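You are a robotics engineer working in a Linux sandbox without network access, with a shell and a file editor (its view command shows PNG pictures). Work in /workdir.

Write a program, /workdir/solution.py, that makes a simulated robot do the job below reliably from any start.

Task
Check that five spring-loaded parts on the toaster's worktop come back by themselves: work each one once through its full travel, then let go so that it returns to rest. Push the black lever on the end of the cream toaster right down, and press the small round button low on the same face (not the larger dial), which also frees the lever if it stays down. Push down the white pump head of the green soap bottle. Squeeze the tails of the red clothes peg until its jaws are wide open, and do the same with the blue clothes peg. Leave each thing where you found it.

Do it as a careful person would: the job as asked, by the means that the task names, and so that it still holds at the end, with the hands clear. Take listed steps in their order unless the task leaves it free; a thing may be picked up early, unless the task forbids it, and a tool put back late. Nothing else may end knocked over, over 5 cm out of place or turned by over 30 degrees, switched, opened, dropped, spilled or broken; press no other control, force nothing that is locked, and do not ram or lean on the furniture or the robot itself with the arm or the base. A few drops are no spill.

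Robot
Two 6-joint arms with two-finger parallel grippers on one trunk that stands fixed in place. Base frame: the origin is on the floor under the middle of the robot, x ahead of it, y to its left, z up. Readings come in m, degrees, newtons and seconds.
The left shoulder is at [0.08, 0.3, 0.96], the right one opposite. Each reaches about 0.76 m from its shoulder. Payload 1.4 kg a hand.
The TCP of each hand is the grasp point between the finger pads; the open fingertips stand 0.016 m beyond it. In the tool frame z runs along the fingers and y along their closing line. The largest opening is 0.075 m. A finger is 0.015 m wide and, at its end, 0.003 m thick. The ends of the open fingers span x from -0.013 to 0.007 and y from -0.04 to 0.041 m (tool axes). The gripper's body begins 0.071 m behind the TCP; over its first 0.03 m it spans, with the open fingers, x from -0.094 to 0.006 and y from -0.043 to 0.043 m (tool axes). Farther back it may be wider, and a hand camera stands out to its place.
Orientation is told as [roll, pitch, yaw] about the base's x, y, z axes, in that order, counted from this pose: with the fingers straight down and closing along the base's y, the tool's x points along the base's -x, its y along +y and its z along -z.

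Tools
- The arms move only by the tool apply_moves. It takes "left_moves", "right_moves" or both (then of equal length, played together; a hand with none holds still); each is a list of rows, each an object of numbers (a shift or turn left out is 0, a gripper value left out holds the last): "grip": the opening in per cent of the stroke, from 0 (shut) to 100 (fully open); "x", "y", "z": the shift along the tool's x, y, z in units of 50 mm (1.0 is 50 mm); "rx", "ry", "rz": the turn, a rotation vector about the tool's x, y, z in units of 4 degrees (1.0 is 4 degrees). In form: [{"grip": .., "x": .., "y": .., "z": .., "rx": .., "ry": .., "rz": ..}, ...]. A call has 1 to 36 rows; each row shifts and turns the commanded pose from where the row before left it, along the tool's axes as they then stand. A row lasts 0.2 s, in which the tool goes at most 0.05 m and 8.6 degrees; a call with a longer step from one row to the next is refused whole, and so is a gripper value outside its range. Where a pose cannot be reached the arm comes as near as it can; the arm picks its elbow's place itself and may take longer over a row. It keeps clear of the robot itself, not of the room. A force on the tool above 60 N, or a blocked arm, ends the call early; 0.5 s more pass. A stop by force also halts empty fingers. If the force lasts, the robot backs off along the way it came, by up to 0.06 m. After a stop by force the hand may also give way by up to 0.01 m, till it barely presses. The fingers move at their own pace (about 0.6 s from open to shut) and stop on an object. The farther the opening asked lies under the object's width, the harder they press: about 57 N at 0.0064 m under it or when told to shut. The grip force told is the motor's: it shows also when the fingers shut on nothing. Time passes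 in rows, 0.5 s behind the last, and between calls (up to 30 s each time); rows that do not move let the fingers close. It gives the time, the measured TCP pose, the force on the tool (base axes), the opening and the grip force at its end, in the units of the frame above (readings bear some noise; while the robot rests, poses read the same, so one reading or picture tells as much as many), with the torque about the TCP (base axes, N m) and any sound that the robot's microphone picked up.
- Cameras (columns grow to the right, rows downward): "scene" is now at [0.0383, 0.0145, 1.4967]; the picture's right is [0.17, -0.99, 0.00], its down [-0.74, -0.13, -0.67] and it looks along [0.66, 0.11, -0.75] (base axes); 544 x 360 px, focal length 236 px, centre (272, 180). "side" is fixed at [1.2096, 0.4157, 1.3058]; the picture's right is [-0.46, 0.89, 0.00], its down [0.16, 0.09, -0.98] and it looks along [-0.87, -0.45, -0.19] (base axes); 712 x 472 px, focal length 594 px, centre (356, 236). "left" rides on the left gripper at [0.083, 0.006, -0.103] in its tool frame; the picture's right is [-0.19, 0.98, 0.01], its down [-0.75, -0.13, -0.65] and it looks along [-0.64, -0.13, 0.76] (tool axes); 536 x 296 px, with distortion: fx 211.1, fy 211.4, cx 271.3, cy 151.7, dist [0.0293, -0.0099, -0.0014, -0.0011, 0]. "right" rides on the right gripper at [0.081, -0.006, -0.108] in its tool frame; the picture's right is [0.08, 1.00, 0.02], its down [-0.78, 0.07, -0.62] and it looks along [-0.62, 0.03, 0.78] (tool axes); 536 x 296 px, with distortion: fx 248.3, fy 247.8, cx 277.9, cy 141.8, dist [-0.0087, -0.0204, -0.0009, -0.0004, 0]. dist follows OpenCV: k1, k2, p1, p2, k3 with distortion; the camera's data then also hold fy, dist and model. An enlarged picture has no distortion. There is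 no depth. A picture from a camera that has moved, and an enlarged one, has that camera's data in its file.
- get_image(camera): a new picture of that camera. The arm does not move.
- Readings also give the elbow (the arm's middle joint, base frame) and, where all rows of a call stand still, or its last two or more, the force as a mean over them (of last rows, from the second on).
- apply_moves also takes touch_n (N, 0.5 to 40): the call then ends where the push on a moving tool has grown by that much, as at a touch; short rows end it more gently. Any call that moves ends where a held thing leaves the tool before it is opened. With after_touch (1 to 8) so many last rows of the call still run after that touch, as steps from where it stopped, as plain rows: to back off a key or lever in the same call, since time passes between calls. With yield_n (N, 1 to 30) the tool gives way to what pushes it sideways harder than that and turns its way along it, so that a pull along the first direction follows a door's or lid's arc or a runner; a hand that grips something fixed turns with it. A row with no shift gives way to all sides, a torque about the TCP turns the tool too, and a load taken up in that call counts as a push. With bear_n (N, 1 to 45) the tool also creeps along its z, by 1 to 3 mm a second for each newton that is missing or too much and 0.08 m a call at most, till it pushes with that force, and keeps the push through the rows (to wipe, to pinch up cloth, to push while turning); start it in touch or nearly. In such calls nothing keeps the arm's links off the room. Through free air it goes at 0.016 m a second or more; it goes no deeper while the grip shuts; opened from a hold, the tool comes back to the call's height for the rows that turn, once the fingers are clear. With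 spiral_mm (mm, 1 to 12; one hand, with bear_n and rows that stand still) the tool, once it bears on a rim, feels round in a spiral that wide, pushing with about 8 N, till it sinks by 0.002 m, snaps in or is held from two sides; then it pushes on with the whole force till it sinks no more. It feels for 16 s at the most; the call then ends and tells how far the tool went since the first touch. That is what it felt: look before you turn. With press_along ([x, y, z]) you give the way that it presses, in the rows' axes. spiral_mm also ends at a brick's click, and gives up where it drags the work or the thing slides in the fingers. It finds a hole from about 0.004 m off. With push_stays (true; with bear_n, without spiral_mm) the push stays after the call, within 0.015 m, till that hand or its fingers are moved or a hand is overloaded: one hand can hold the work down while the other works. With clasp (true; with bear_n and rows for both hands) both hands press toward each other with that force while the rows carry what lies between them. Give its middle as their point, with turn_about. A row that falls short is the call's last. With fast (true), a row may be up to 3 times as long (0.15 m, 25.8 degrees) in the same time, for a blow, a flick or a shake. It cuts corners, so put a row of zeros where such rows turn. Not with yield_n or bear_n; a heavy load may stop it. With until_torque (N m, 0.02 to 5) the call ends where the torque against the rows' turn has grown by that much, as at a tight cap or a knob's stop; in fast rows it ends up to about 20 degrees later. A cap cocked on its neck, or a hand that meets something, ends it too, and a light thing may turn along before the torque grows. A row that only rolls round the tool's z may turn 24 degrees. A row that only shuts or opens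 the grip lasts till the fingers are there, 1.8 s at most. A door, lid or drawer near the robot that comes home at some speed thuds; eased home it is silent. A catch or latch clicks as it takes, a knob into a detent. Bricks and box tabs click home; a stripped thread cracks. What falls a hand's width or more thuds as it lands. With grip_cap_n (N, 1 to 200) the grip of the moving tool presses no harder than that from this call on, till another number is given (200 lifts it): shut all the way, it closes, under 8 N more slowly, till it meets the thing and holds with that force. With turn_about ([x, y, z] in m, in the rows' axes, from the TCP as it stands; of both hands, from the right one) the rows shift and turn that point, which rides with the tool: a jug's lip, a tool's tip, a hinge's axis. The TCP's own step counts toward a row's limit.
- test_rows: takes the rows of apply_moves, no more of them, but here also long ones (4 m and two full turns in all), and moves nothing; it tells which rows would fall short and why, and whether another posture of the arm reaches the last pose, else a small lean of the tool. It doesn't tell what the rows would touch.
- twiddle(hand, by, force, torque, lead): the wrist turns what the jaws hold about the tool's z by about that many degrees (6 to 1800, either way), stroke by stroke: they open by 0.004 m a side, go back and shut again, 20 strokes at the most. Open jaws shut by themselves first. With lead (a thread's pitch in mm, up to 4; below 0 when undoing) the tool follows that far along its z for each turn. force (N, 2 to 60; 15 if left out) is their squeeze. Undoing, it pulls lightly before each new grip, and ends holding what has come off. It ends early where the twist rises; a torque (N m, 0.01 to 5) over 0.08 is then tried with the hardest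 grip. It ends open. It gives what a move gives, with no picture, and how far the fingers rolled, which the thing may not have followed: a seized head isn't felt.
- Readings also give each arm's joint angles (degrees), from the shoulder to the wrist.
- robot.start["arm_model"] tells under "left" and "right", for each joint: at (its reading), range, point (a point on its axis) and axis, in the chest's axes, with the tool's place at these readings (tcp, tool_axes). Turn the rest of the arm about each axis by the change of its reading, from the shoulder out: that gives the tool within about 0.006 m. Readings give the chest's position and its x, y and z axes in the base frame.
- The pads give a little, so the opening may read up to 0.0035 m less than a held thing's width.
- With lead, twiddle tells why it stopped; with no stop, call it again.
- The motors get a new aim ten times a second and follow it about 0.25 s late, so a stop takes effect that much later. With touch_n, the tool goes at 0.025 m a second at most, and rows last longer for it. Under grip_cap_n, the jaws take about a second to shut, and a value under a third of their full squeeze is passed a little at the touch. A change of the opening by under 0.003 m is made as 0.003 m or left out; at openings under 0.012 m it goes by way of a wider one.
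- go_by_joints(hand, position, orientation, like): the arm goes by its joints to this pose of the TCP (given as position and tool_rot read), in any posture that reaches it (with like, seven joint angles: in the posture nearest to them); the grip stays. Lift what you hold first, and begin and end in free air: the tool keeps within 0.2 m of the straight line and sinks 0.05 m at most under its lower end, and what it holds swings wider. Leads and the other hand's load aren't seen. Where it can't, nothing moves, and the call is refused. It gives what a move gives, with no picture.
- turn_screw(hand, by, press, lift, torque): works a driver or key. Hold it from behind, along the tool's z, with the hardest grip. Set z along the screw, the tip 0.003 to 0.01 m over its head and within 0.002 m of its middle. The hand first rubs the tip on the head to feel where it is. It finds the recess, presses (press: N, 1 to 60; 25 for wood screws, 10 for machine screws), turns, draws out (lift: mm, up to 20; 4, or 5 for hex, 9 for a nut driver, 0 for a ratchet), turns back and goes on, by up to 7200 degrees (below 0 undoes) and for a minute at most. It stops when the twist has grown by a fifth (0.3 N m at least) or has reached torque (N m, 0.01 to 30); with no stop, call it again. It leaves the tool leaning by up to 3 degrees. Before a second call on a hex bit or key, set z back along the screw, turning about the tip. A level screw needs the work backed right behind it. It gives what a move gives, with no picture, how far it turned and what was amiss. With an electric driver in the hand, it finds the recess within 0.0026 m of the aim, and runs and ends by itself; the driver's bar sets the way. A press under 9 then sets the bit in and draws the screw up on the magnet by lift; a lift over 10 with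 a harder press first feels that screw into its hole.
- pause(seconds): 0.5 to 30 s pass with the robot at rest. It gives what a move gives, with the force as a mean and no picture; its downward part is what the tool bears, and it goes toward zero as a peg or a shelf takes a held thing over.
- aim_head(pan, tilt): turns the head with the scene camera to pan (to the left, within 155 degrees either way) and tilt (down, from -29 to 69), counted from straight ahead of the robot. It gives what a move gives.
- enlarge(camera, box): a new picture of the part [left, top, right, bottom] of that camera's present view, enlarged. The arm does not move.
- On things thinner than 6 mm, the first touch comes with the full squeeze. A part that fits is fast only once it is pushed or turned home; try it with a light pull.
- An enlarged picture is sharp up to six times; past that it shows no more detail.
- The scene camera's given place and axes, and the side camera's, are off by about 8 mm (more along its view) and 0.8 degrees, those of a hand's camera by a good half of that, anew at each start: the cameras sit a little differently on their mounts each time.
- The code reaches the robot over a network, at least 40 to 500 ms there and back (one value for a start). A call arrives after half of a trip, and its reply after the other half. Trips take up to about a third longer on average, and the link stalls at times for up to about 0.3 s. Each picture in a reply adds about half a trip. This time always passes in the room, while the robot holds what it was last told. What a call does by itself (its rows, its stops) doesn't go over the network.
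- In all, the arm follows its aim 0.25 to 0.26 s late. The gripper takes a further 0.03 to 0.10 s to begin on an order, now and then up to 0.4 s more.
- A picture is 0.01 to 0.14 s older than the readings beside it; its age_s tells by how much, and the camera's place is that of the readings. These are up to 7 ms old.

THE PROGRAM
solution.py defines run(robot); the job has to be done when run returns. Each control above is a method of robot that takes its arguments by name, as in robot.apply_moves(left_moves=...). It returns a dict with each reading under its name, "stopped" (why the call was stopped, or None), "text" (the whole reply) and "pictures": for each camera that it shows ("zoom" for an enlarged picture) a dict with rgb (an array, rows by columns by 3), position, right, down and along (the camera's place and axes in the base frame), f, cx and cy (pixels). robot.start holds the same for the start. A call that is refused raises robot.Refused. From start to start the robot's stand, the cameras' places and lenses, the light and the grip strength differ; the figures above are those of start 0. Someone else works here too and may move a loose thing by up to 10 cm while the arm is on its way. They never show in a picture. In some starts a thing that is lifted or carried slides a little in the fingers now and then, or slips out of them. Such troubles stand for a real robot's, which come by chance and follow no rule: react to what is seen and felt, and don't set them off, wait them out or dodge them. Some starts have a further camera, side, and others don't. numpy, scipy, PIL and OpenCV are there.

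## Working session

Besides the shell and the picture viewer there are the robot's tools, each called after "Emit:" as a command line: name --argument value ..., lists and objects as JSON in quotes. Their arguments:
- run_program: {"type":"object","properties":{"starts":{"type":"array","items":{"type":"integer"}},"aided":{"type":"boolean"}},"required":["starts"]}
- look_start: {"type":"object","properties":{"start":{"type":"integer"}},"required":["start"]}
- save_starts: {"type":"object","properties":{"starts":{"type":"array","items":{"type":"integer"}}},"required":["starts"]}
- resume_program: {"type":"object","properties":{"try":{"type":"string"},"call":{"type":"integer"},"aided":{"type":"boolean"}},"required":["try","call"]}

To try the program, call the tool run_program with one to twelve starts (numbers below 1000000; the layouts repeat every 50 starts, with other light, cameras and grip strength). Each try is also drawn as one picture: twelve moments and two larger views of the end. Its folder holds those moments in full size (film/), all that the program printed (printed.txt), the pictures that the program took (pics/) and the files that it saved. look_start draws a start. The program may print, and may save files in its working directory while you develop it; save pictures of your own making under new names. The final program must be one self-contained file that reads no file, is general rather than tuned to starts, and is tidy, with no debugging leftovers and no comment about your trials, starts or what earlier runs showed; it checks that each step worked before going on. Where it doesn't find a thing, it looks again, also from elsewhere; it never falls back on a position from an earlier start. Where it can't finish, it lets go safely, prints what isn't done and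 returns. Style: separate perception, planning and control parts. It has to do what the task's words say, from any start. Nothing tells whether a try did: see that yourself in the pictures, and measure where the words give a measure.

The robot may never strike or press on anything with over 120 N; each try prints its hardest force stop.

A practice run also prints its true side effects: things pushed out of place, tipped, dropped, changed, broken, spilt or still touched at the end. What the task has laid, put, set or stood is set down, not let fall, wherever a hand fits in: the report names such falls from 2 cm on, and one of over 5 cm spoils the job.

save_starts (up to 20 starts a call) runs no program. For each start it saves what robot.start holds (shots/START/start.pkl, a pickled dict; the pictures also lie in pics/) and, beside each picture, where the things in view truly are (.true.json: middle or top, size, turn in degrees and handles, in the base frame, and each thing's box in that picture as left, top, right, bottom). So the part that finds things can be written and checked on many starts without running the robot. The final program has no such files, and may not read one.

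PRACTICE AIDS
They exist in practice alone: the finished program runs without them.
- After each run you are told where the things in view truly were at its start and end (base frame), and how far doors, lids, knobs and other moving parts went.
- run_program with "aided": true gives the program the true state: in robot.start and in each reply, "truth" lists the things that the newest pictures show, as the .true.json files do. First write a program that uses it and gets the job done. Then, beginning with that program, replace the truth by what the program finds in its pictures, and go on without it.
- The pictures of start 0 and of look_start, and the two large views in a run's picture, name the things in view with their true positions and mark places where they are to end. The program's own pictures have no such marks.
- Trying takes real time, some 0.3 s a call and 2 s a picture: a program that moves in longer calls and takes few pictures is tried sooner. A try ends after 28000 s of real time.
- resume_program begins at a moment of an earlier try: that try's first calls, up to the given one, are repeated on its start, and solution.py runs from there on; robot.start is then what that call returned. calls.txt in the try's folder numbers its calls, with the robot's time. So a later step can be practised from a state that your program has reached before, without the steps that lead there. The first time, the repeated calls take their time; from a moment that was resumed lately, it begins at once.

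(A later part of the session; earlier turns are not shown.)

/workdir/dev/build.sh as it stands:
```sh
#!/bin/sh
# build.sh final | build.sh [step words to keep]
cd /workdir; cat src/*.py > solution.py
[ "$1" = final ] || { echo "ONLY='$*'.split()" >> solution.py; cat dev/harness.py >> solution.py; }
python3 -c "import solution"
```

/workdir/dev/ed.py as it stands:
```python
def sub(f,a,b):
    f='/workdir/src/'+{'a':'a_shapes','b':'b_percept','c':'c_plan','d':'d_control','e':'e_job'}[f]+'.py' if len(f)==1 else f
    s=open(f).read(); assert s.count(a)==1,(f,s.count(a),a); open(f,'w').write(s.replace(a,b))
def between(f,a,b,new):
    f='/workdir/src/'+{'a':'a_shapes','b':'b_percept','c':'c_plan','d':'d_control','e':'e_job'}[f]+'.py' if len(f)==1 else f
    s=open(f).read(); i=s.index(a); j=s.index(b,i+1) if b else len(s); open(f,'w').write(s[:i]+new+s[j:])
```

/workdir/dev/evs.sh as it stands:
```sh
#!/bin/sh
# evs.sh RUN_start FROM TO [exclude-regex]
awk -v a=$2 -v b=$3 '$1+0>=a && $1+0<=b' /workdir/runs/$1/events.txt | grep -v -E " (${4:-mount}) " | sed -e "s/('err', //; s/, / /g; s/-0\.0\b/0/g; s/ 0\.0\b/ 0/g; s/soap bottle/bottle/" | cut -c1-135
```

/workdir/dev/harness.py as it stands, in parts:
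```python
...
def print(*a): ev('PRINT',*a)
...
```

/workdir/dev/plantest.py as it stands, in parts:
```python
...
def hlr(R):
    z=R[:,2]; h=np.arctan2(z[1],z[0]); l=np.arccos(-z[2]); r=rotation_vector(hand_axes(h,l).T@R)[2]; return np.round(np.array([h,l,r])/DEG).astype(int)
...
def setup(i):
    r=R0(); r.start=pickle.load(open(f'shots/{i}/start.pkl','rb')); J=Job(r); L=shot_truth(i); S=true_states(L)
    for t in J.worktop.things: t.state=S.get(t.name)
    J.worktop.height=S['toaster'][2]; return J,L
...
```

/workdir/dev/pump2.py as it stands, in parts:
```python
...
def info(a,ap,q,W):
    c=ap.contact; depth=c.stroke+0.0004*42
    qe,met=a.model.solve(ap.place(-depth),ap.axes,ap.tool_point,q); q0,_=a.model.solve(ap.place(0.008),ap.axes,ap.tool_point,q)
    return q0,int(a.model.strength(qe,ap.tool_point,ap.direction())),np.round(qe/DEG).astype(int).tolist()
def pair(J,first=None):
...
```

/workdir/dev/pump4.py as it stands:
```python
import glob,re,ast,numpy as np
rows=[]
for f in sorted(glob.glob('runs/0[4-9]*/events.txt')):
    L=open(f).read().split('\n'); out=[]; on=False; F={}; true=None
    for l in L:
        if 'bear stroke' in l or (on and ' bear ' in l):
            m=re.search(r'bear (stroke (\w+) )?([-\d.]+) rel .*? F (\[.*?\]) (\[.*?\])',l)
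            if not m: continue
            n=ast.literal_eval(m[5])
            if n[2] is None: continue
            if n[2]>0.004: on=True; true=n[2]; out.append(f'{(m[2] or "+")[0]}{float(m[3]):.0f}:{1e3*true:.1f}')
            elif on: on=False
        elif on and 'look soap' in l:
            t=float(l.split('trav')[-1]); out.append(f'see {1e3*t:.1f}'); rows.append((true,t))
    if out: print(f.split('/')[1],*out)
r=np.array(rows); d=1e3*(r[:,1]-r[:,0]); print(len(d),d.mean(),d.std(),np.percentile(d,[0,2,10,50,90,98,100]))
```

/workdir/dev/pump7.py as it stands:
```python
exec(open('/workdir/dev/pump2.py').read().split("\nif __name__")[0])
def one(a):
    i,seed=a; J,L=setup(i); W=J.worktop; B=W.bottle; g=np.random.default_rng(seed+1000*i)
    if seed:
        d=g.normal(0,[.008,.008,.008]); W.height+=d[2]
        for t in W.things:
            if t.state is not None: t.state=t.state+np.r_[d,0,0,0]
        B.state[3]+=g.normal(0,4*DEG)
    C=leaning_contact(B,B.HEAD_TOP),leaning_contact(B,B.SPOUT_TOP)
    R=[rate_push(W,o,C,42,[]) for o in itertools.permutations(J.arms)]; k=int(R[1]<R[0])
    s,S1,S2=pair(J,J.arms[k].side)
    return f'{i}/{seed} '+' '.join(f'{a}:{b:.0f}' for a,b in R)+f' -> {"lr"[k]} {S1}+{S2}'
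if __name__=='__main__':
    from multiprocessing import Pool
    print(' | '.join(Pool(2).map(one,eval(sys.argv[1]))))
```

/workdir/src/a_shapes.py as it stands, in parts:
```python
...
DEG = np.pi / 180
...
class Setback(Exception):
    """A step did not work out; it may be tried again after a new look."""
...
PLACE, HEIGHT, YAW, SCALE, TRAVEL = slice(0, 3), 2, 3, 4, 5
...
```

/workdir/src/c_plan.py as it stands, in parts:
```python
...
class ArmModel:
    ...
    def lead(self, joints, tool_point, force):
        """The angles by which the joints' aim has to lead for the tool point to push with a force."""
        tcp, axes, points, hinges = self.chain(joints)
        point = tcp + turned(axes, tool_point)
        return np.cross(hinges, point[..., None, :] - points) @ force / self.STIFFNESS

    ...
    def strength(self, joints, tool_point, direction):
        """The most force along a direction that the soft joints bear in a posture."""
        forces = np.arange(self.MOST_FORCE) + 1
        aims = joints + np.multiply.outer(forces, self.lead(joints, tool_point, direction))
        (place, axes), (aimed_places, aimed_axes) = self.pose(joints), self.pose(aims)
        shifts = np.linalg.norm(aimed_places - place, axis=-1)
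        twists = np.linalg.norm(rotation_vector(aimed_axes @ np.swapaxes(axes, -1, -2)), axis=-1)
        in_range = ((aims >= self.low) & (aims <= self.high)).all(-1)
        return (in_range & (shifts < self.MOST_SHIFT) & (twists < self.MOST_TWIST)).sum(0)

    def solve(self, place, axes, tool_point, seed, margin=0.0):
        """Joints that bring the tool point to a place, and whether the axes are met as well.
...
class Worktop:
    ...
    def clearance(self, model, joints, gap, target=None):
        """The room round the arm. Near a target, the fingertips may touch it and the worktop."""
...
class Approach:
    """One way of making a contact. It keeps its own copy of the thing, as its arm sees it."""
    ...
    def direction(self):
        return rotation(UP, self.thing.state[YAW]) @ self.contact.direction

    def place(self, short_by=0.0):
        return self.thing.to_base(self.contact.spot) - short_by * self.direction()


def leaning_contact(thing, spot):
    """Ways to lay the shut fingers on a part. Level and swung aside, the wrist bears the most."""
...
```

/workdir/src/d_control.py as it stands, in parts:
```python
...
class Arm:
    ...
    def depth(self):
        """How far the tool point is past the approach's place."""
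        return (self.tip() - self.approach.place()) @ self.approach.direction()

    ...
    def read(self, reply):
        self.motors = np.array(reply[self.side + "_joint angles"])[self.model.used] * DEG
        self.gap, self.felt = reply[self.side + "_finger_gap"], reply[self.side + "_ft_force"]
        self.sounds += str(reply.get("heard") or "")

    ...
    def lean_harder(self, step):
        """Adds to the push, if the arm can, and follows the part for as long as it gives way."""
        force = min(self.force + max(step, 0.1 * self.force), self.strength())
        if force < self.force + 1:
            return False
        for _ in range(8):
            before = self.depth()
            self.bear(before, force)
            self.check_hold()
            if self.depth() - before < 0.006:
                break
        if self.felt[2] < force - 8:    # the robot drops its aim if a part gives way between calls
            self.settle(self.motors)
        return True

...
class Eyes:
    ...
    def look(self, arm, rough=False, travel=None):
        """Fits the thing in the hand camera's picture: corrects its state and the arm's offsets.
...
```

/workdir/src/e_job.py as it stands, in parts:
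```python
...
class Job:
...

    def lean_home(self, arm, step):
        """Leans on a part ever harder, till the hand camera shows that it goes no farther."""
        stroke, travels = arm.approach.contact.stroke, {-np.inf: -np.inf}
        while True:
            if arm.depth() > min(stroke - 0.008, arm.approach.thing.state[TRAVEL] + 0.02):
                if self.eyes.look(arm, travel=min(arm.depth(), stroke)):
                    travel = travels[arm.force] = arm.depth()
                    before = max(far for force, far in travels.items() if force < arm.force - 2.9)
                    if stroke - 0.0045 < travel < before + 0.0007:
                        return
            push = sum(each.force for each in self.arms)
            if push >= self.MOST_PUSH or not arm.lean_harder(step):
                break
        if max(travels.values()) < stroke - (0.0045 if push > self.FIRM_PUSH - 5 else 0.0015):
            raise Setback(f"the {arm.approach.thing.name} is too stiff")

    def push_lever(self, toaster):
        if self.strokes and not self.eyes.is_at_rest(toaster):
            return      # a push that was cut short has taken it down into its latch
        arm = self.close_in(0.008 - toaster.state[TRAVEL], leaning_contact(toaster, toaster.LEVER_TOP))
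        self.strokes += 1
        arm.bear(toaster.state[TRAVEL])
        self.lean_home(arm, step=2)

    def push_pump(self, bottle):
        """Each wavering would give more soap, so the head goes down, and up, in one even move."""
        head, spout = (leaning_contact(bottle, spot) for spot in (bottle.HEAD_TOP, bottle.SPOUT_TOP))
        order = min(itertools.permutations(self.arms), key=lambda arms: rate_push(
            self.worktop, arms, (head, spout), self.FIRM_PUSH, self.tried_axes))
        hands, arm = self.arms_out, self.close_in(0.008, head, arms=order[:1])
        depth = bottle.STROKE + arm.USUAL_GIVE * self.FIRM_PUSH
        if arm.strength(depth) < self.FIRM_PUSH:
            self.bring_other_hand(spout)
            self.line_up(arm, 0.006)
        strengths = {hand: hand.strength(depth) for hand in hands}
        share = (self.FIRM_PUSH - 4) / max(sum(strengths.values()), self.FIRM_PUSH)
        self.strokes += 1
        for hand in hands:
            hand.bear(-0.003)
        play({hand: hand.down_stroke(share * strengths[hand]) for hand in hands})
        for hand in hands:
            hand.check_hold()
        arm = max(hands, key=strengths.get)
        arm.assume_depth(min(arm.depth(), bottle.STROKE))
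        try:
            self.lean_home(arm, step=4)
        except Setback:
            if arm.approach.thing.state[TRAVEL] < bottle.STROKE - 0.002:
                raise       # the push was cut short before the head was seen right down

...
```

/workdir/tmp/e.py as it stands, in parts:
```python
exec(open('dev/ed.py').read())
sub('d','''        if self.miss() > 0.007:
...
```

```bash
cd /workdir; python3 dev/pump4.py | grep ^086; sh dev/evs.sh 086_start105 15 60; grep -h PRINT runs/086*/events.txt
```

```text
086_start100 l24:16.0 r13:16.0 see 17.3 +26:16.0 see 17.2
086_start105 l20:14.5 r16:14.5 see 15.4 +22:15.7 see 17.2
086_start106 r14:16.0 l24:16.0 see 14.8 +28:16.0 see 14.8
086_start124 l19:16.0 r19:16.0 see 12.7 +23:16.0 see 13.0
086_start155 l19:16.0 r15:16.0 see 17.1 +21:16.0 see 16.9
086_start460324 l20:16.0 r18:16.0 see 12.4 +24:16.0 +24:16.0 see 12.5
 15 head blue peg [1.0 1.0 0.52 0.54] [-5.3 15.9 1.0 -0.2 0.5 0])
 15 plan bottle 21.5 [-56 82 -90] tipover -82 askew -1
 15 plan bottle 25.4 [48 74 90] tipover 74 askew -16
 15 plan bottle inf [-100 54 -90] tipover -54 askew -28
 15 plan bottle 21.5 [-56 82 -90] tipover -82 askew -1
 16 grip left 0 45.3 rel None [0 0 0 0 0] None
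 18 look bottle [0.94] [-5.7 3.2 3.9 0.9 0 0]) off [-0.5 0.6 0.6 2.9 1.0 0.7] rel [4.7 -62.2 34.8] trav 0
 19 go left miss [0 -0.6 1.3] rel [0.4 0.4 25.3]
 20 look bottle [0.75] [-2.2 -1.7 5.0 1.1 0 0]) off [-0.7 0.8 0.7 3.8 0.3 0.5] rel [0.4 -7.1 18.8] trav 0
 21 go left miss [-0.3 -0.5 -2.2] rel [0.6 0.2 5.8]
 22 look bottle [0.68] [0.9 -2.5 6.0 1.1 0 0]) off [-0.6 0.7 0.7 3.1 -0.4 -0.2] rel [4.0 -2.8 7.7] trav 0
 23 go left miss [0.1 -0.2 -1.1] rel [1.3 -0.6 6.8]
 24 look bottle [0.7] [1.4 -1.9 5.1 0.9 0 0]) off [-0.7 0.7 0.7 3.7 0.5 -0.3] rel [-0.2 -0.2 6.2] trav 0
 24 plan bottle 25.4 [48 74 90] tipover 74 askew -16
 25 grip right 0 38.9 rel None [0 0 0 0 0] None
 27 look bottle [0.91] [0.1 3.7 1.0 1.5 0 0]) off [0.5 -0.4 -0.2 -0.4 0.3 -1.1] rel [33.2 -52.7 60.3] trav 0
 28 go right miss [0.3 -0.4 1.5] rel [0 0.5 25.5]
 29 look bottle [0.78] [2.4 3.9 2.9 1.5 0 0]) off [0.6 -0.2 -0.2 -0.8 0 -1.8] rel [1.2 -2.1 22.3] trav 0
 30 go right miss [0.8 -0.6 -4.7] rel [-0.2 1.0 3.3]
 31 look bottle [0.82] [4.5 3.8 2.4 1.6 0 0]) off [0.6 -0.3 -0.2 -0.7 -0.3 -1.8] rel [1.7 -2.2 5.3] trav 0
 32 go right miss [-0.7 0.7 2.6] rel [0.5 -1.6 9.8]
 33 look bottle [0.78] [4.1 3.6 2.9 1.7 0 0]) off [0.6 -0.3 -0.2 -0.9 0 -1.8] rel [-0.4 -0.4 9.0] trav 0
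 34 look bottle [0.62] [1.5 -1.8 5.5 0.7 0 0]) off [-0.7 0.7 0.7 3.5 0.7 0.5] rel [-1.2 0.1 5.9] trav 0
 35 go left miss [0.2 0.3 4.0] rel [-0.3 -0.1 10.0]
 36 look bottle [0.6] [1.6 -1.0 5.4 0.7 0 0]) off [-0.6 0.7 0.7 3.5 0.7 0.6] rel [0.9 0.4 10.5] trav 0
 37 bear 0 rel [1.0 -0.3 2.8] F [-6.3 1.4 -0.2] [0 0 0 0 0] [0 0 0 0]
 38 bear 0 rel [-0.6 -0.3 -0.2] F [1.7 0.5 -0.4] [0 0 0 0 0] [0 0 0 0]
 39 bear stroke left 19.9 rel [0.7 -0.8 -30.8] F [-4.6 1.1 18.3] [0 0 0.0145 0 0] [0 0 0 0]
 39 bear stroke right 16.3 rel [-0.4 -0.1 -27.0] F [-1.0 -0.1 14.1] [0 0 0.0145 0 0] [0 0 0 0]
 40 look bottle [0.64] [4.0 -0.6 8.1 0.7 0 15.4]) off [-0.6 1.3 -2.3 2.5 -0.3 0] rel [3.7 -0.6 -15.5] trav 0.0154
 41 bear 22.0 rel [1.6 -0.2 -17.6] F [-4.2 0.4 21.4] [0 0 0.0157 0 0] [0 0 0 0]
 42 look bottle [0.68] [5.6 -0.5 9.0 0.7 0 17.2]) off [-0.6 1.3 -2.3 2.0 -0.8 0] rel [4.1 -1.2 -17.1] trav 0.0172
 42 DID lean_home  [('l' 22.0 0 [4.1 -1.2 -17.1]) ('r' 16.3 0 [-0.4 -0.1 -27.0])] [0 0 0.0157 0 0]
 43 bear stroke left 0 rel [0.3 0 7.1] F [-0.7 0.6 -2.5] [0 0 0 0 0] [1 0 0 -1]
 43 bear stroke right 0 rel [1.1 -2.2 11.4] F [-9.3 -2.1 -1.3] [0 0 0 0 0] [1 0 0 -1]
 44 go right miss [0.9 1.0 -6.5] rel [-0.2 -2.4 15.5]
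 48 go left miss [0.8 0.2 -6.7] rel [-0.4 0.4 15.3]
 53 head bottle [0.9] [-8.7 14.2 5.2 -0.1 0 0])
 54 rest bottle True [0.9 0.58]
 54 PRINT All five parts came back.
 54 END t 79.8 cpu 11 moved [('toas' 0 0) ('soap' 1 -1) ('red ' 0 0) ('blue' 0 0)]
 55 PRINT All five parts came back.
 54 PRINT All five parts came back.
 52 PRINT All five parts came back.
 51 PRINT All five parts came back.
 50 PRINT All five parts came back.
 51 PRINT All five parts came back.
```

```bash
cd /workdir && grep -n "rate_push" src/*.py && python3 - <<'EOF'
exec(open('dev/ed.py').read())
between('e','    def lean_home(','    def push_lever(','''    def lean_home(self, hands, step):
        """Leans on a part ever harder, till the first hand's camera shows that it goes no farther."""
        arm = hands[0]
        stroke, travels = arm.approach.contact.stroke, {-np.inf: -np.inf}
        while True:
            push = sum(hand.force for hand in hands)
            if arm.depth() > min(stroke - 0.008, arm.approach.thing.state[TRAVEL] + 0.02):
                if self.eyes.look(arm, travel=min(arm.depth(), stroke)):
                    travel = travels[push] = arm.depth()
                    before = max(far for force, far in travels.items() if force < push - 2.9)
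                    if stroke - 0.0045 < travel < before + 0.0007:
                        return
            if push >= self.MOST_PUSH or not any(hand.lean_harder(step) for hand in hands):
                break
        if max(travels.values()) < stroke - (0.0045 if push > self.FIRM_PUSH - 5 else 0.0015):
            raise Setback(f"the {arm.approach.thing.name} is too stiff")

''')
sub('e','self.lean_home(arm, step=2)','self.lean_home([arm], step=2)')
sub('e','''        arm = max(hands, key=strengths.get)
''','''        hands = sorted(hands, key=strengths.get, reverse=True)
        arm = hands[0]
''')
sub('e','self.lean_home(arm, step=4)','self.lean_home(hands, step=4)')
EOF
sed -n '/def push_pump/,/def press_button/p' src/e_job.py; awk 'length>103' src/*.py; sh dev/build.sh pump
```

```text
src/c_plan.py:290:def rate_push(worktop, arms, contacts, force, tried_axes):
src/e_job.py:121:        order = min(itertools.permutations(self.arms), key=lambda arms: rate_push(
    def push_pump(self, bottle):
        """Each wavering would give more soap, so the head goes down, and up, in one even move."""
        head, spout = (leaning_contact(bottle, spot) for spot in (bottle.HEAD_TOP, bottle.SPOUT_TOP))
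        order = min(itertools.permutations(self.arms), key=lambda arms: rate_push(
            self.worktop, arms, (head, spout), self.FIRM_PUSH, self.tried_axes))
        hands, arm = self.arms_out, self.close_in(0.008, head, arms=order[:1])
        depth = bottle.STROKE + arm.USUAL_GIVE * self.FIRM_PUSH
        if arm.strength(depth) < self.FIRM_PUSH:
            self.bring_other_hand(spout)
            self.line_up(arm, 0.006)
        strengths = {hand: hand.strength(depth) for hand in hands}
        share = (self.FIRM_PUSH - 4) / max(sum(strengths.values()), self.FIRM_PUSH)
        self.strokes += 1
        for hand in hands:
            hand.bear(-0.003)
        play({hand: hand.down_stroke(share * strengths[hand]) for hand in hands})
        for hand in hands:
            hand.check_hold()
        hands = sorted(hands, key=strengths.get, reverse=True)
        arm = hands[0]
        arm.assume_depth(min(arm.depth(), bottle.STROKE))
        try:
            self.lean_home(hands, step=4)
        except Setback:
            if arm.approach.thing.state[TRAVEL] < bottle.STROKE - 0.002:
                raise       # the push was cut short before the head was seen right down

    def bring_other_hand(self, contact):
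        """Brings the free hand in beside one that may be too weak alone, if it can be done."""
        for _ in range(3):
            try:
                self.close_in(0.008, contact)
                return
            except Setback as setback:
                print(f"second hand: {setback}")
                self.clear_hands(but=1)

    def press_button(self, toaster):
```

Emit:
run_program --starts '[105,205,150]' --aided true

```text
start 105: the program ran to its end; ended at 81 s after 54 calls; force stops 0; side effects: none; picture: runs/087_start105/film.png
truly, at the start (base frame, m): toaster lever middle [0.703, -0.239, 1.045], slid to -0.0 (shut 0.0, open 0.076); toaster cancel button middle [0.661, -0.138, 0.956], slid to -0.0 (shut 0.0, open 0.002); washing-up liquid pump head middle [0.671, 0.048, 1.082], slid to -0.0 (shut 0.0, open 0.016); seventh clothes peg jaw middle [0.573, 0.001, 0.923], turned to -0.0 degrees (shut 0.0, open 16.0); ninth clothes peg jaw middle [0.513, -0.049, 0.923], turned to -0.0 degrees (shut 0.0, open 16.0); toaster browning dial middle [0.612, -0.172, 0.956], turned to 100.0 degrees (shut 0.0, open 250.0); clothes peg middle [0.521, -0.048, 0.923], turned 13.0 degrees; clothes peg middle [0.581, 0.005, 0.923], turned 37.0 degrees; toaster middle [0.723, -0.264, 1.013], turned -141.0 degrees; washing-up liquid pump middle [0.684, 0.06, 0.986], turned -48.0 degrees
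truly, at the end (base frame, m): toaster lever middle [0.703, -0.239, 1.045], slid to -0.0 (shut 0.0, open 0.076); toaster cancel button middle [0.661, -0.138, 0.956], slid to -0.0 (shut 0.0, open 0.002); washing-up liquid pump head middle [0.671, 0.048, 1.082], slid to -0.0 (shut 0.0, open 0.016); seventh clothes peg jaw middle [0.573, 0.001, 0.923], turned to -0.0 degrees (shut 0.0, open 16.0); ninth clothes peg jaw middle [0.513, -0.049, 0.923], turned to -0.0 degrees (shut 0.0, open 16.0); toaster browning dial middle [0.612, -0.172, 0.956], turned to 100.0 degrees (shut 0.0, open 250.0); clothes peg middle [0.521, -0.048, 0.923], turned 13.0 degrees; toaster middle [0.723, -0.264, 1.013], turned -141.0 degrees; hood isolator switch middle [0.724, -0.49, 1.214], turned to 0.0 degrees (shut 0.0, open 50.0); clothes peg middle [0.581, 0.005, 0.923], turned 37.0 degrees; fridge isolator switch middle [0.756, -0.465, 1.214], turned to 0.0 degrees (shut 0.0, open 50.0); washing-up liquid pump middle [0.684, 0.061, 0.986], turned -48.0 degrees
truly, parts that move: toaster lever slides from 0 (shut) to 76 (open) mm: -0 at the start, -0 to -0 on the way, -0 at the end; toaster cancel button slides from 0 (shut) to 2 (open) mm: -0 at the start, -0 to -0 on the way, -0 at the end; washing-up liquid pump head slides from 0 (shut) to 16 (open) mm: -0 at the start, -0 to 16 on the way, -0 at the end; seventh clothes peg jaw turns from 0 (shut) to 16 (open) degrees: -0 at the start, -0 to -0 on the way, -0 at the end; ninth clothes peg jaw turns from 0 (shut) to 16 (open) degrees: -0 at the start, -0 to -0 on the way, -0 at the end; toaster browning dial turns from 0 (shut) to 250 (open) degrees: 100 at the start, 100 to 100 on the way, 100 at the end; hood isolator switch turns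 from 0 (shut) to 50 (open) degrees: 0 at the start, 0 to 0 on the way, 0 at the end; fridge isolator switch turns from 0 (shut) to 50 (open) degrees: 0 at the start, 0 to 0 on the way, 0 at the end

start 205: the program ran to its end; ended at 79 s after 50 calls; force stops 0; side effects: none; picture: runs/087_start205/film.png
truly, at the start (base frame, m): toaster lever middle [0.703, -0.239, 1.045], slid to -0.0 (shut 0.0, open 0.076); washing-up liquid pump head middle [0.671, 0.048, 1.082], slid to -0.0 (shut 0.0, open 0.016); seventh clothes peg jaw middle [0.573, 0.001, 0.923], turned to -0.0 degrees (shut 0.0, open 16.0); ninth clothes peg jaw middle [0.513, -0.049, 0.923], turned to -0.0 degrees (shut 0.0, open 16.0); toaster browning dial middle [0.612, -0.172, 0.956], turned to 100.0 degrees (shut 0.0, open 250.0); clothes peg middle [0.522, -0.047, 0.923], turned 14.0 degrees; clothes peg middle [0.581, 0.005, 0.923], turned 37.0 degrees; toaster middle [0.723, -0.264, 1.013], turned -141.0 degrees; washing-up liquid pump middle [0.684, 0.06, 0.986], turned -48.0 degrees
truly, at the end (base frame, m): toaster lever middle [0.703, -0.239, 1.045], slid to -0.0 (shut 0.0, open 0.076); washing-up liquid pump head middle [0.671, 0.049, 1.082], slid to -0.0 (shut 0.0, open 0.016); seventh clothes peg jaw middle [0.573, 0.001, 0.923], turned to -0.0 degrees (shut 0.0, open 16.0); ninth clothes peg jaw middle [0.513, -0.049, 0.923], turned to -0.0 degrees (shut 0.0, open 16.0); toaster browning dial middle [0.612, -0.172, 0.956], turned to 100.0 degrees (shut 0.0, open 250.0); clothes peg middle [0.522, -0.047, 0.923], turned 14.0 degrees; toaster middle [0.723, -0.264, 1.013], turned -141.0 degrees; hood isolator switch middle [0.724, -0.49, 1.214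], turned to 0.0 degrees (shut 0.0, open 50.0); clothes peg middle [0.581, 0.005, 0.923], turned 37.0 degrees; washing-up liquid pump middle [0.684, 0.061, 0.986], turned -46.0 degrees; fridge isolator switch middle [0.756, -0.465, 1.214], turned to 0.0 degrees (shut 0.0, open 50.0)
truly, parts that move: toaster lever slides from 0 (shut) to 76 (open) mm: -0 at the start, -0 to -0 on the way, -0 at the end; washing-up liquid pump head slides from 0 (shut) to 16 (open) mm: -0 at the start, -0 to 15.3 on the way, -0 at the end; seventh clothes peg jaw turns from 0 (shut) to 16 (open) degrees: -0 at the start, -0 to -0 on the way, -0 at the end; ninth clothes peg jaw turns from 0 (shut) to 16 (open) degrees: -0 at the start, -0 to -0 on the way, -0 at the end; toaster browning dial turns from 0 (shut) to 250 (open) degrees: 100 at the start, 100 to 100 on the way, 100 at the end; hood isolator switch turns from 0 (shut) to 50 (open) degrees: 0 at the start, 0 to 0 on the way, 0 at the end; fridge isolator switch turns from 0 (shut) to 50 (open) degrees: 0 at the start, 0 to 0 on the way, 0 at the end; toaster cancel button slides from 0 (shut) to 2 (open) mm: -0 at the start, -0 to -0 on the way, -0 at the end

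start 150: the program ran to its end; ended at 106 s after 63 calls; force stops 0; side effects: none; picture: runs/087_start150/film.png
truly, at the start (base frame, m): toaster lever middle [0.712, -0.245, 1.036], slid to -0.0 (shut 0.0, open 0.076); toaster cancel button middle [0.664, -0.146, 0.948], slid to -0.0 (shut 0.0, open 0.002); washing-up liquid pump head middle [0.675, 0.133, 1.074], slid to -0.0 (shut 0.0, open 0.016); seventh clothes peg jaw middle [0.558, -0.022, 0.915], turned to -0.0 degrees (shut 0.0, open 16.0); ninth clothes peg jaw middle [0.536, -0.093, 0.915], turned to -0.0 degrees (shut 0.0, open 16.0); toaster browning dial middle [0.617, -0.184, 0.948], turned to 100.0 degrees (shut 0.0, open 250.0); clothes peg middle [0.544, -0.088, 0.915], turned 39.0 degrees; washing-up liquid pump middle [0.68, 0.15, 0.978], turned -18.0 degrees; clothes peg middle [0.567, -0.02, 0.915], turned 20.0 degrees; toaster middle [0.732, -0.269, 1.005], turned -138.0 degrees
truly, at the end (base frame, m): toaster lever middle [0.712, -0.245, 1.036], slid to -0.0 (shut 0.0, open 0.076); toaster cancel button middle [0.664, -0.146, 0.948], slid to -0.0 (shut 0.0, open 0.002); washing-up liquid pump head middle [0.675, 0.133, 1.074], slid to -0.0 (shut 0.0, open 0.016); seventh clothes peg jaw middle [0.558, -0.022, 0.915], turned to -0.0 degrees (shut 0.0, open 16.0); ninth clothes peg jaw middle [0.536, -0.093, 0.915], turned to -0.0 degrees (shut 0.0, open 16.0); toaster browning dial middle [0.617, -0.184, 0.948], turned to 100.0 degrees (shut 0.0, open 250.0); clothes peg middle [0.544, -0.088, 0.915], turned 39.0 degrees; washing-up liquid pump middle [0.68, 0.15, 0.978], turned -17.0 degrees; toaster middle [0.732, -0.269, 1.005], turned -138.0 degrees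; clothes peg middle [0.567, -0.02, 0.915], turned 20.0 degrees; hood isolator switch middle [0.746, -0.495, 1.206], turned to 0.0 degrees (shut 0.0, open 50.0)
truly, parts that move: toaster lever slides from 0 (shut) to 76 (open) mm: -0 at the start, -0 to -0 on the way, -0 at the end; toaster cancel button slides from 0 (shut) to 2 (open) mm: -0 at the start, -0 to -0 on the way, -0 at the end; washing-up liquid pump head slides from 0 (shut) to 16 (open) mm: -0 at the start, -0 to 16 on the way, -0 at the end; seventh clothes peg jaw turns from 0 (shut) to 16 (open) degrees: -0 at the start, -0 to -0 on the way, -0 at the end; ninth clothes peg jaw turns from 0 (shut) to 16 (open) degrees: -0 at the start, -0 to -0 on the way, -0 at the end; toaster browning dial turns from 0 (shut) to 250 (open) degrees: 100 at the start, 100 to 100 on the way, 100 at the end; kettle switch turns from 0 (shut) to 14 (open) degrees: 0 at the start, 0 to 0 on the way, 0 at the end; kettle lid turns from 0 (shut) to 82 (open) degrees: -0 at the start, -0 to -0 on the way, -0 at the end
```

```bash
cd /workdir && python3 dev/pump4.py | grep ^087; sh dev/evs.sh 087_start205 15 15 | grep plan; sh dev/evs.sh 087_start205 30 45; grep -h PRINT runs/087*/events.txt; cat > dev/pump8.py <<'EOF'
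exec(open('/workdir/dev/pump2.py').read().split("\nif __name__")[0])
for i in map(int,sys.argv[1:]):
    J,L=setup(i); W=J.worktop; B=W.bottle
    for a,spot in zip(J.arms,(B.HEAD_TOP,B.SPOUT_TOP)):
        c=leaning_contact(B,spot); e=Approach(c,slice(None))
        for margin in(6,3,1):
            q,m1=a.model.solve(e.place(-c.stroke),c.axes,c.tool_points,np.tile(a.rest,(len(c.costs),1)),margin=margin*DEG)
            S=a.model.strength(q,c.tool_points,e.direction()); q2,m2=a.model.solve(e.place(.02),c.axes,c.tool_points,q,margin=margin*DEG)
            ok=m1&m2&(W.clearance(a.model,q,0,B)>.005); k=np.argsort(-S*ok)[:3]
            print(i,a.side,margin,[(hlr(c.axes[j]).tolist(),int(S[j]),round(c.costs[j],1)) for j in k],np.round(q[k[0]]/DEG),np.round(a.model.lead(q[k[0]],c.tool_points[k[0]],S[k[0]]*e.direction())/DEG))
    print(np.round(a.model.low/DEG),np.round(a.model.high/DEG))
EOF
python3 dev/pump8.py 5
```

```text
087_start105 l20:14.4 r16:14.4 see 17.6 +22:15.5 see 17.0 +18:16.0 see 17.5
087_start150 l24:16.0 r13:16.0 see 17.2 +26:16.0 see 17.5 +14:16.0 see 17.5
087_start205 l19:14.0 r16:14.0 see 15.0 +21:15.3 see 17.1
 15 plan bottle 24.0 [-52 86 -90] tipover -86 askew 0
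 15 plan bottle 26.0 [48 78 90] tipover 78 askew -12
 15 plan bottle 24.0 [-52 86 -90] tipover -86 askew 0
 30 look bottle [0.64] [5.5 0 3.2 0.3 0 0]) off [-0.4 0.9 0.6 2.8 2.2 -1.3] rel [1.8 0.5 6.8] trav 0
 31 go left miss [0.5 1.3 -4.7] rel [-1.2 -0.7 1.3]
 32 look bottle [0.58] [5.0 1.0 4.7 0.4 0 0]) off [-0.4 1.0 0.6 2.1 1.7 -1.0] rel [0.7 0.8 0.3] trav 0
 33 bear 0 rel [-0.9 0.4 1.0] F [8.0 -1.4 0.8] [0 0 0 0 0] [0 0 0 0]
 34 bear 0 rel [-0.4 -0.4 0.8] F [9.0 2.2 1.4] [0 0 0 0 0] [0 0 0 0]
 35 bear stroke left 19.0 rel [-1.2 -0.1 -30.5] F [0.7 -1.2 18.2] [0 0 0.014 0 0] [0 0 0 0]
 35 bear stroke right 16.3 rel [0.4 0.5 -24.5] F [2.6 0.8 15.7] [0 0 0.014 0 0] [0 0 0 0]
 36 look bottle [0.58] [2.7 1.7 4.2 0.4 0 15.0]) off [-0.4 1.0 -1.6 2.9 1.2 -0.5] rel [-2.0 2.3 -14.2] trav 0.015
 37 bear 21.0 rel [-2.4 0.9 -17.5] F [5.4 -0.8 21.6] [0 0 0.0153 0 0] [0 1 0 1]
 38 look bottle [0.61] [1.0 2.0 3.2 -0.6 0 17.1]) off [-0.3 0.9 -1.7 3.2 1.5 -0.5] rel [-2.9 3.3 -16.4] trav 0.0171
 38 DID lean_home  [('l' 21.0 0 [-2.9 3.3 -16.4]) ('r' 16.3 0 [0.4 0.5 -24.5])] [0 0 0.0153 0 0]
 39 bear stroke left 0 rel [-0.2 -1.6 14.5] F [-4.6 0.9 -2.2] [0 0 0 0 0] [0 1 0 2]
 39 bear stroke right 0 rel [-0.2 0.2 3.2] F [-6.1 -2.4 -1.5] [0 0 0 0 0] [0 1 0 2]
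 40 go right miss [-1.0 0.4 -1.0] rel [0.3 -0.7 21.0]
 44 go left miss [0.2 0 1.1] rel [-0.3 -1.4 23.1]
 54 PRINT All five parts came back.
 28 PRINT second hand: the soap bottle is not where it was seen
 63 PRINT All five parts came back.
 50 PRINT All five parts came back.
5 left 6 [([-60, 90, -90], 23, np.float64(0.5)), ([-56, 90, -90], 22, np.float64(0.5)), ([-56, 86, -90], 22, np.float64(0.4))] [  6.  62.  44. -15.  36.  90.] [ 0. 10.  7. 19.  0. -6.]
5 left 3 [([-60, 90, -90], 23, np.float64(0.5)), ([-56, 86, -90], 22, np.float64(0.4)), ([-56, 90, -90], 22, np.float64(0.5))] [  6.  62.  44. -15.  36.  90.] [ 0. 10.  7. 19.  0. -6.]
5 left 1 [([-60, 90, -90], 23, np.float64(0.5)), ([-56, 90, -90], 22, np.float64(0.5)), ([-56, 86, -90], 22, np.float64(0.4))] [  6.  62.  44. -15.  36.  90.] [ 0. 10.  7. 19.  0. -6.]
5 right 6 [([-4, 90, -90], 21, np.float64(0.6)), ([0, 90, -90], 20, np.float64(0.6)), ([0, 86, -90], 20, np.float64(0.7))] [ 43.  61.  46. -16. 137. -90.] [ 0. 10.  6. 20. -0.  5.]
5 right 3 [([-4, 90, -90], 21, np.float64(0.6)), ([0, 90, -90], 20, np.float64(0.6)), ([0, 82, -90], 20, np.float64(0.8))] [ 43.  61.  46. -16. 137. -90.] [ 0. 10.  6. 20. -0.  5.]
5 right 1 [([-4, 86, -90], 21, np.float64(0.7)), ([-4, 90, -90], 21, np.float64(0.6)), ([0, 90, -90], 20, np.float64(0.6))] [ 43.  61.  41.  -6. 136. -86.] [ 0. 10.  6. 20. -2.  5.]
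[-146.  -86.   31.  -86.    4. -116.] [171. 116. 173.  86. 176. 116.]
```

```bash
cd /workdir && python3 - <<'EOF'
exec(open('dev/ed.py').read())
sub('c','forces = np.arange(self.MOST_FORCE) + 1','forces = np.linspace(0, self.MOST_FORCE, 121)[1:]')
sub('c','''        return (in_range & (shifts < self.MOST_SHIFT) & (twists < self.MOST_TWIST)).sum(0)''','''        borne = in_range & (shifts < self.MOST_SHIFT) & (twists < self.MOST_TWIST)
        return self.MOST_FORCE * borne.mean(0)''')
sub('d','if force < self.force + 1:','if force < self.force + 0.6:')
EOF
sed -i "s/f'{a}:{b:.0f}'/f'{a:.1f}'/; s/^    return q0,int(a.model.strength(qe,ap.tool_point,ap.direction()))/    return q0,round(float(a.model.strength(qe,ap.tool_point,ap.direction())),1)/" dev/pump7.py dev/pump2.py; time python3 dev/pump7.py "[(i,0) for i in range(50)]"; sh dev/build.sh pump
```

```text
0/0 0.0 42.0 -> l 27.6+14.8 | 1/0 0.0 42.0 -> l 34.8+20.4 | 2/0 0.0 0.0 -> l 35.2+23.6 | 3/0 0.0 6.0 -> l 40.4+30.8 | 4/0 0.0 18.8 -> l 41.2+21.6 | 5/0 0.0 42.0 -> l 23.6+18.0 | 6/0 3.6 0.0 -> r 14.8+30.0 | 7/0 0.0 0.0 -> l 33.2+23.2 | 8/0 0.0 22.4 -> l 33.6+21.6 | 9/0 0.0 23.6 -> l 46.4+0 | 10/0 0.0 42.0 -> l 48.0+0 | 11/0 0.0 0.0 -> l 48.0+0 | 12/0 0.0 42.0 -> l 42.0+0 | 13/0 0.0 15.6 -> l 39.2+25.2 | 14/0 0.0 0.0 -> l 36.0+23.6 | 15/0 0.0 24.8 -> l 39.6+20.0 | 16/0 0.0 26.0 -> l 38.0+20.0 | 17/0 0.0 0.0 -> l 48.0+0 | 18/0 0.0 42.0 -> l 37.6+19.6 | 19/0 0.0 0.0 -> l 47.6+0 | 20/0 0.0 7.6 -> l 39.6+30.0 | 21/0 0.0 0.0 -> l 31.2+16.4 | 22/0 0.0 0.0 -> l 42.8+0 | 23/0 0.0 14.8 -> l 43.2+0 | 24/0 0.0 16.8 -> l 24.0+24.0 | 25/0 0.0 0.0 -> l 48.0+0 | 26/0 0.0 42.0 -> l 44.0+0 | 27/0 0.0 0.0 -> l 42.8+0 | 28/0 0.0 0.0 -> l 35.6+18.8 | 29/0 0.0 16.8 -> l 47.6+0 | 30/0 0.0 0.0 -> l 48.0+0 | 31/0 0.0 22.4 -> l 48.0+0 | 32/0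 0.0 0.0 -> l 46.4+0 | 33/0 0.0 24.4 -> l 39.2+22.0 | 34/0 0.0 0.0 -> l 45.2+0 | 35/0 0.0 0.0 -> l 47.2+0 | 36/0 0.0 0.0 -> l 41.2+21.6 | 37/0 0.0 20.8 -> l 48.0+0 | 38/0 0.0 42.0 -> l 35.6+17.2 | 39/0 0.0 21.6 -> l 48.0+0 | 40/0 0.0 42.0 -> l 42.0+0 | 41/0 0.0 0.0 -> l 38.8+28.0 | 42/0 0.0 0.0 -> l 48.0+0 | 43/0 0.0 18.4 -> l 36.4+23.6 | 44/0 0.0 26.0 -> l 48.0+0 | 45/0 0.0 0.0 -> l 48.0+0 | 46/0 0.0 20.0 -> l 37.2+18.4 | 47/0 0.0 42.0 -> l 42.8+0 | 48/0 0.0 20.4 -> l 41.2+23.6 | 49/0 0.0 23.2 -> l 34.8+19.6
real	1m31.344s
user	2m36.372s
sys	0m6.670s
```

Emit:
run_program --starts '[205,255,305]' --aided true

```text
start 205: the program ran to its end; ended at 89 s after 60 calls; force stops 0; side effects: none; picture: runs/088_start205/film.png
truly, at the start (base frame, m): toaster lever middle [0.703, -0.239, 1.045], slid to -0.0 (shut 0.0, open 0.076); washing-up liquid pump head middle [0.671, 0.048, 1.082], slid to -0.0 (shut 0.0, open 0.016); seventh clothes peg jaw middle [0.573, 0.001, 0.923], turned to -0.0 degrees (shut 0.0, open 16.0); ninth clothes peg jaw middle [0.513, -0.049, 0.923], turned to -0.0 degrees (shut 0.0, open 16.0); toaster browning dial middle [0.612, -0.172, 0.956], turned to 100.0 degrees (shut 0.0, open 250.0); clothes peg middle [0.522, -0.047, 0.923], turned 14.0 degrees; clothes peg middle [0.581, 0.005, 0.923], turned 37.0 degrees; toaster middle [0.723, -0.264, 1.013], turned -141.0 degrees; washing-up liquid pump middle [0.684, 0.06, 0.986], turned -48.0 degrees
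truly, at the end (base frame, m): toaster lever middle [0.703, -0.239, 1.045], slid to -0.0 (shut 0.0, open 0.076); washing-up liquid pump head middle [0.671, 0.049, 1.082], slid to -0.0 (shut 0.0, open 0.016); seventh clothes peg jaw middle [0.573, 0.001, 0.923], turned to -0.0 degrees (shut 0.0, open 16.0); ninth clothes peg jaw middle [0.513, -0.049, 0.923], turned to -0.0 degrees (shut 0.0, open 16.0); toaster browning dial middle [0.612, -0.172, 0.956], turned to 100.0 degrees (shut 0.0, open 250.0); clothes peg middle [0.522, -0.047, 0.923], turned 14.0 degrees; toaster middle [0.723, -0.264, 1.013], turned -141.0 degrees; hood isolator switch middle [0.724, -0.49, 1.214], turned to 0.0 degrees (shut 0.0, open 50.0); clothes peg middle [0.581, 0.005, 0.923], turned 37.0 degrees; washing-up liquid pump middle [0.684, 0.061, 0.986], turned -47.0 degrees; fridge isolator switch middle [0.756, -0.465, 1.214], turned to 0.0 degrees (shut 0.0, open 50.0)
truly, parts that move: toaster lever slides from 0 (shut) to 76 (open) mm: -0 at the start, -0 to -0 on the way, -0 at the end; washing-up liquid pump head slides from 0 (shut) to 16 (open) mm: -0 at the start, -0 to 15.7 on the way, -0 at the end; seventh clothes peg jaw turns from 0 (shut) to 16 (open) degrees: -0 at the start, -0 to -0 on the way, -0 at the end; ninth clothes peg jaw turns from 0 (shut) to 16 (open) degrees: -0 at the start, -0 to -0 on the way, -0 at the end; toaster browning dial turns from 0 (shut) to 250 (open) degrees: 100 at the start, 100 to 100 on the way, 100 at the end; hood isolator switch turns from 0 (shut) to 50 (open) degrees: 0 at the start, 0 to 0 on the way, 0 at the end; fridge isolator switch turns from 0 (shut) to 50 (open) degrees: 0 at the start, 0 to 0 on the way, 0 at the end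; toaster cancel button slides from 0 (shut) to 2 (open) mm: -0 at the start, -0 to -0 on the way, -0 at the end

start 255: the program ran to its end; ended at 176 s after 81 calls; force stops 0; side effects: spilled 3 ml or g; picture: runs/088_start255/film.png
truly, at the start (base frame, m): toaster lever middle [0.703, -0.239, 1.045], slid to -0.0 (shut 0.0, open 0.076); toaster cancel button middle [0.661, -0.138, 0.956], slid to -0.0 (shut 0.0, open 0.002); washing-up liquid pump head middle [0.671, 0.048, 1.082], slid to -0.0 (shut 0.0, open 0.016); seventh clothes peg jaw middle [0.573, 0.001, 0.923], turned to -0.0 degrees (shut 0.0, open 16.0); ninth clothes peg jaw middle [0.513, -0.049, 0.923], turned to -0.0 degrees (shut 0.0, open 16.0); toaster browning dial middle [0.612, -0.172, 0.956], turned to 100.0 degrees (shut 0.0, open 250.0); clothes peg middle [0.521, -0.048, 0.923], turned 13.0 degrees; clothes peg middle [0.581, 0.005, 0.923], turned 37.0 degrees; toaster middle [0.723, -0.264, 1.013], turned -141.0 degrees; washing-up liquid pump middle [0.684, 0.06, 0.986], turned -48.0 degrees
truly, at the end (base frame, m): toaster lever middle [0.703, -0.239, 1.045], slid to -0.0 (shut 0.0, open 0.076); toaster cancel button middle [0.661, -0.138, 0.956], slid to -0.0 (shut 0.0, open 0.002); washing-up liquid pump head middle [0.671, 0.048, 1.082], slid to -0.0 (shut 0.0, open 0.016); seventh clothes peg jaw middle [0.573, 0.001, 0.923], turned to -0.0 degrees (shut 0.0, open 16.0); ninth clothes peg jaw middle [0.513, -0.049, 0.923], turned to -0.0 degrees (shut 0.0, open 16.0); toaster browning dial middle [0.612, -0.172, 0.956], turned to 100.0 degrees (shut 0.0, open 250.0); clothes peg middle [0.521, -0.048, 0.923], turned 13.0 degrees; toaster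 middle [0.723, -0.264, 1.013], turned -141.0 degrees; hood isolator switch middle [0.724, -0.49, 1.214], turned to 0.0 degrees (shut 0.0, open 50.0); clothes peg middle [0.581, 0.005, 0.923], turned 37.0 degrees; fridge isolator switch middle [0.756, -0.465, 1.214], turned to 0.0 degrees (shut 0.0, open 50.0); washing-up liquid pump middle [0.684, 0.06, 0.986], turned -48.0 degrees
truly, parts that move: toaster lever slides from 0 (shut) to 76 (open) mm: -0 at the start, -0 to -0 on the way, -0 at the end; toaster cancel button slides from 0 (shut) to 2 (open) mm: -0 at the start, -0 to -0 on the way, -0 at the end; washing-up liquid pump head slides from 0 (shut) to 16 (open) mm: -0 at the start, -0 to 16 on the way, -0 at the end; seventh clothes peg jaw turns from 0 (shut) to 16 (open) degrees: -0 at the start, -0 to -0 on the way, -0 at the end; ninth clothes peg jaw turns from 0 (shut) to 16 (open) degrees: -0 at the start, -0 to -0 on the way, -0 at the end; toaster browning dial turns from 0 (shut) to 250 (open) degrees: 100 at the start, 100 to 100 on the way, 100 at the end; hood isolator switch turns from 0 (shut) to 50 (open) degrees: 0 at the start, 0 to 0 on the way, 0 at the end; fridge isolator switch turns from 0 (shut) to 50 (open) degrees: 0 at the start, 0 to 0 on the way, 0 at the end

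start 305: the program ran to its end; ended at 82 s after 56 calls; force stops 0; side effects: none; picture: runs/088_start305/film.png
truly, at the start (base frame, m): toaster lever middle [0.703, -0.239, 1.045], slid to -0.0 (shut 0.0, open 0.076); toaster cancel button middle [0.661, -0.138, 0.956], slid to -0.0 (shut 0.0, open 0.002); washing-up liquid pump head middle [0.671, 0.048, 1.082], slid to -0.0 (shut 0.0, open 0.016); seventh clothes peg jaw middle [0.573, 0.001, 0.923], turned to -0.0 degrees (shut 0.0, open 16.0); ninth clothes peg jaw middle [0.513, -0.049, 0.923], turned to -0.0 degrees (shut 0.0, open 16.0); toaster browning dial middle [0.612, -0.172, 0.956], turned to 100.0 degrees (shut 0.0, open 250.0); clothes peg middle [0.521, -0.048, 0.923], turned 13.0 degrees; clothes peg middle [0.581, 0.005, 0.923], turned 37.0 degrees; toaster middle [0.723, -0.264, 1.013], turned -141.0 degrees; washing-up liquid pump middle [0.684, 0.06, 0.986], turned -48.0 degrees
truly, at the end (base frame, m): toaster lever middle [0.703, -0.239, 1.045], slid to -0.0 (shut 0.0, open 0.076); toaster cancel button middle [0.661, -0.138, 0.956], slid to -0.0 (shut 0.0, open 0.002); washing-up liquid pump head middle [0.671, 0.049, 1.082], slid to -0.0 (shut 0.0, open 0.016); seventh clothes peg jaw middle [0.573, 0.001, 0.923], turned to -0.0 degrees (shut 0.0, open 16.0); ninth clothes peg jaw middle [0.513, -0.049, 0.923], turned to -0.0 degrees (shut 0.0, open 16.0); toaster browning dial middle [0.612, -0.172, 0.956], turned to 100.0 degrees (shut 0.0, open 250.0); clothes peg middle [0.521, -0.048, 0.923], turned 13.0 degrees; toaster middle [0.723, -0.264, 1.013], turned -141.0 degrees; hood isolator switch middle [0.724, -0.49, 1.214], turned to 0.0 degrees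 (shut 0.0, open 50.0); clothes peg middle [0.581, 0.005, 0.923], turned 37.0 degrees; washing-up liquid pump middle [0.684, 0.061, 0.986], turned -48.0 degrees; fridge isolator switch middle [0.756, -0.465, 1.214], turned to 0.0 degrees (shut 0.0, open 50.0)
truly, parts that move: toaster lever slides from 0 (shut) to 76 (open) mm: -0 at the start, -0 to -0 on the way, -0 at the end; toaster cancel button slides from 0 (shut) to 2 (open) mm: -0 at the start, -0 to -0 on the way, -0 at the end; washing-up liquid pump head slides from 0 (shut) to 16 (open) mm: -0 at the start, -0 to 16 on the way, -0 at the end; seventh clothes peg jaw turns from 0 (shut) to 16 (open) degrees: -0 at the start, -0 to -0 on the way, -0 at the end; ninth clothes peg jaw turns from 0 (shut) to 16 (open) degrees: -0 at the start, -0 to -0 on the way, -0 at the end; toaster browning dial turns from 0 (shut) to 250 (open) degrees: 100 at the start, 100 to 100 on the way, 100 at the end; hood isolator switch turns from 0 (shut) to 50 (open) degrees: 0 at the start, 0 to 0 on the way, 0 at the end; fridge isolator switch turns from 0 (shut) to 50 (open) degrees: 0 at the start, 0 to 0 on the way, 0 at the end
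```

```bash
cd /workdir && python3 dev/pump4.py | grep ^088; grep -h -E "PRINT|STOP|END" runs/088*/events.txt
```

```text
088_start205 l18:14.3 r16:14.3 see 16.0 +20:14.8 see 17.8 +18:15.7 see 17.8
088_start255 l14:16.0 r16:16.0 see 17.7 +17:16.0 see 17.4 +16:16.0 see 17.7
088_start305 l20:16.0 r16:16.0 see 16.8 +22:16.0 see 17.4 +18:16.0 see 16.8
 60 PRINT All five parts came back.
 60 END t 88.3 cpu 12 moved [('toas', 0, 0), ('soap', 1, 1), ('red ', 0, 0), ('blue', 0, 0)]
 18 PRINT soap pump: the soap bottle is not where it was seen
 40 PRINT second hand: the soap bottle is not where it was seen
 46 PRINT second hand: the soap bottle is not where it was seen
 81 PRINT All five parts came back.
 81 END t 173.3 cpu 20 moved [('toas', 0, 0), ('soap', 0, 0), ('red ', 0, 0), ('blue', 0, 0)]
 56 PRINT All five parts came back.
 56 END t 81.3 cpu 12 moved [('toas', 0, 0), ('soap', 1, 0), ('red ', 0, 0), ('blue', 0, 0)]
```

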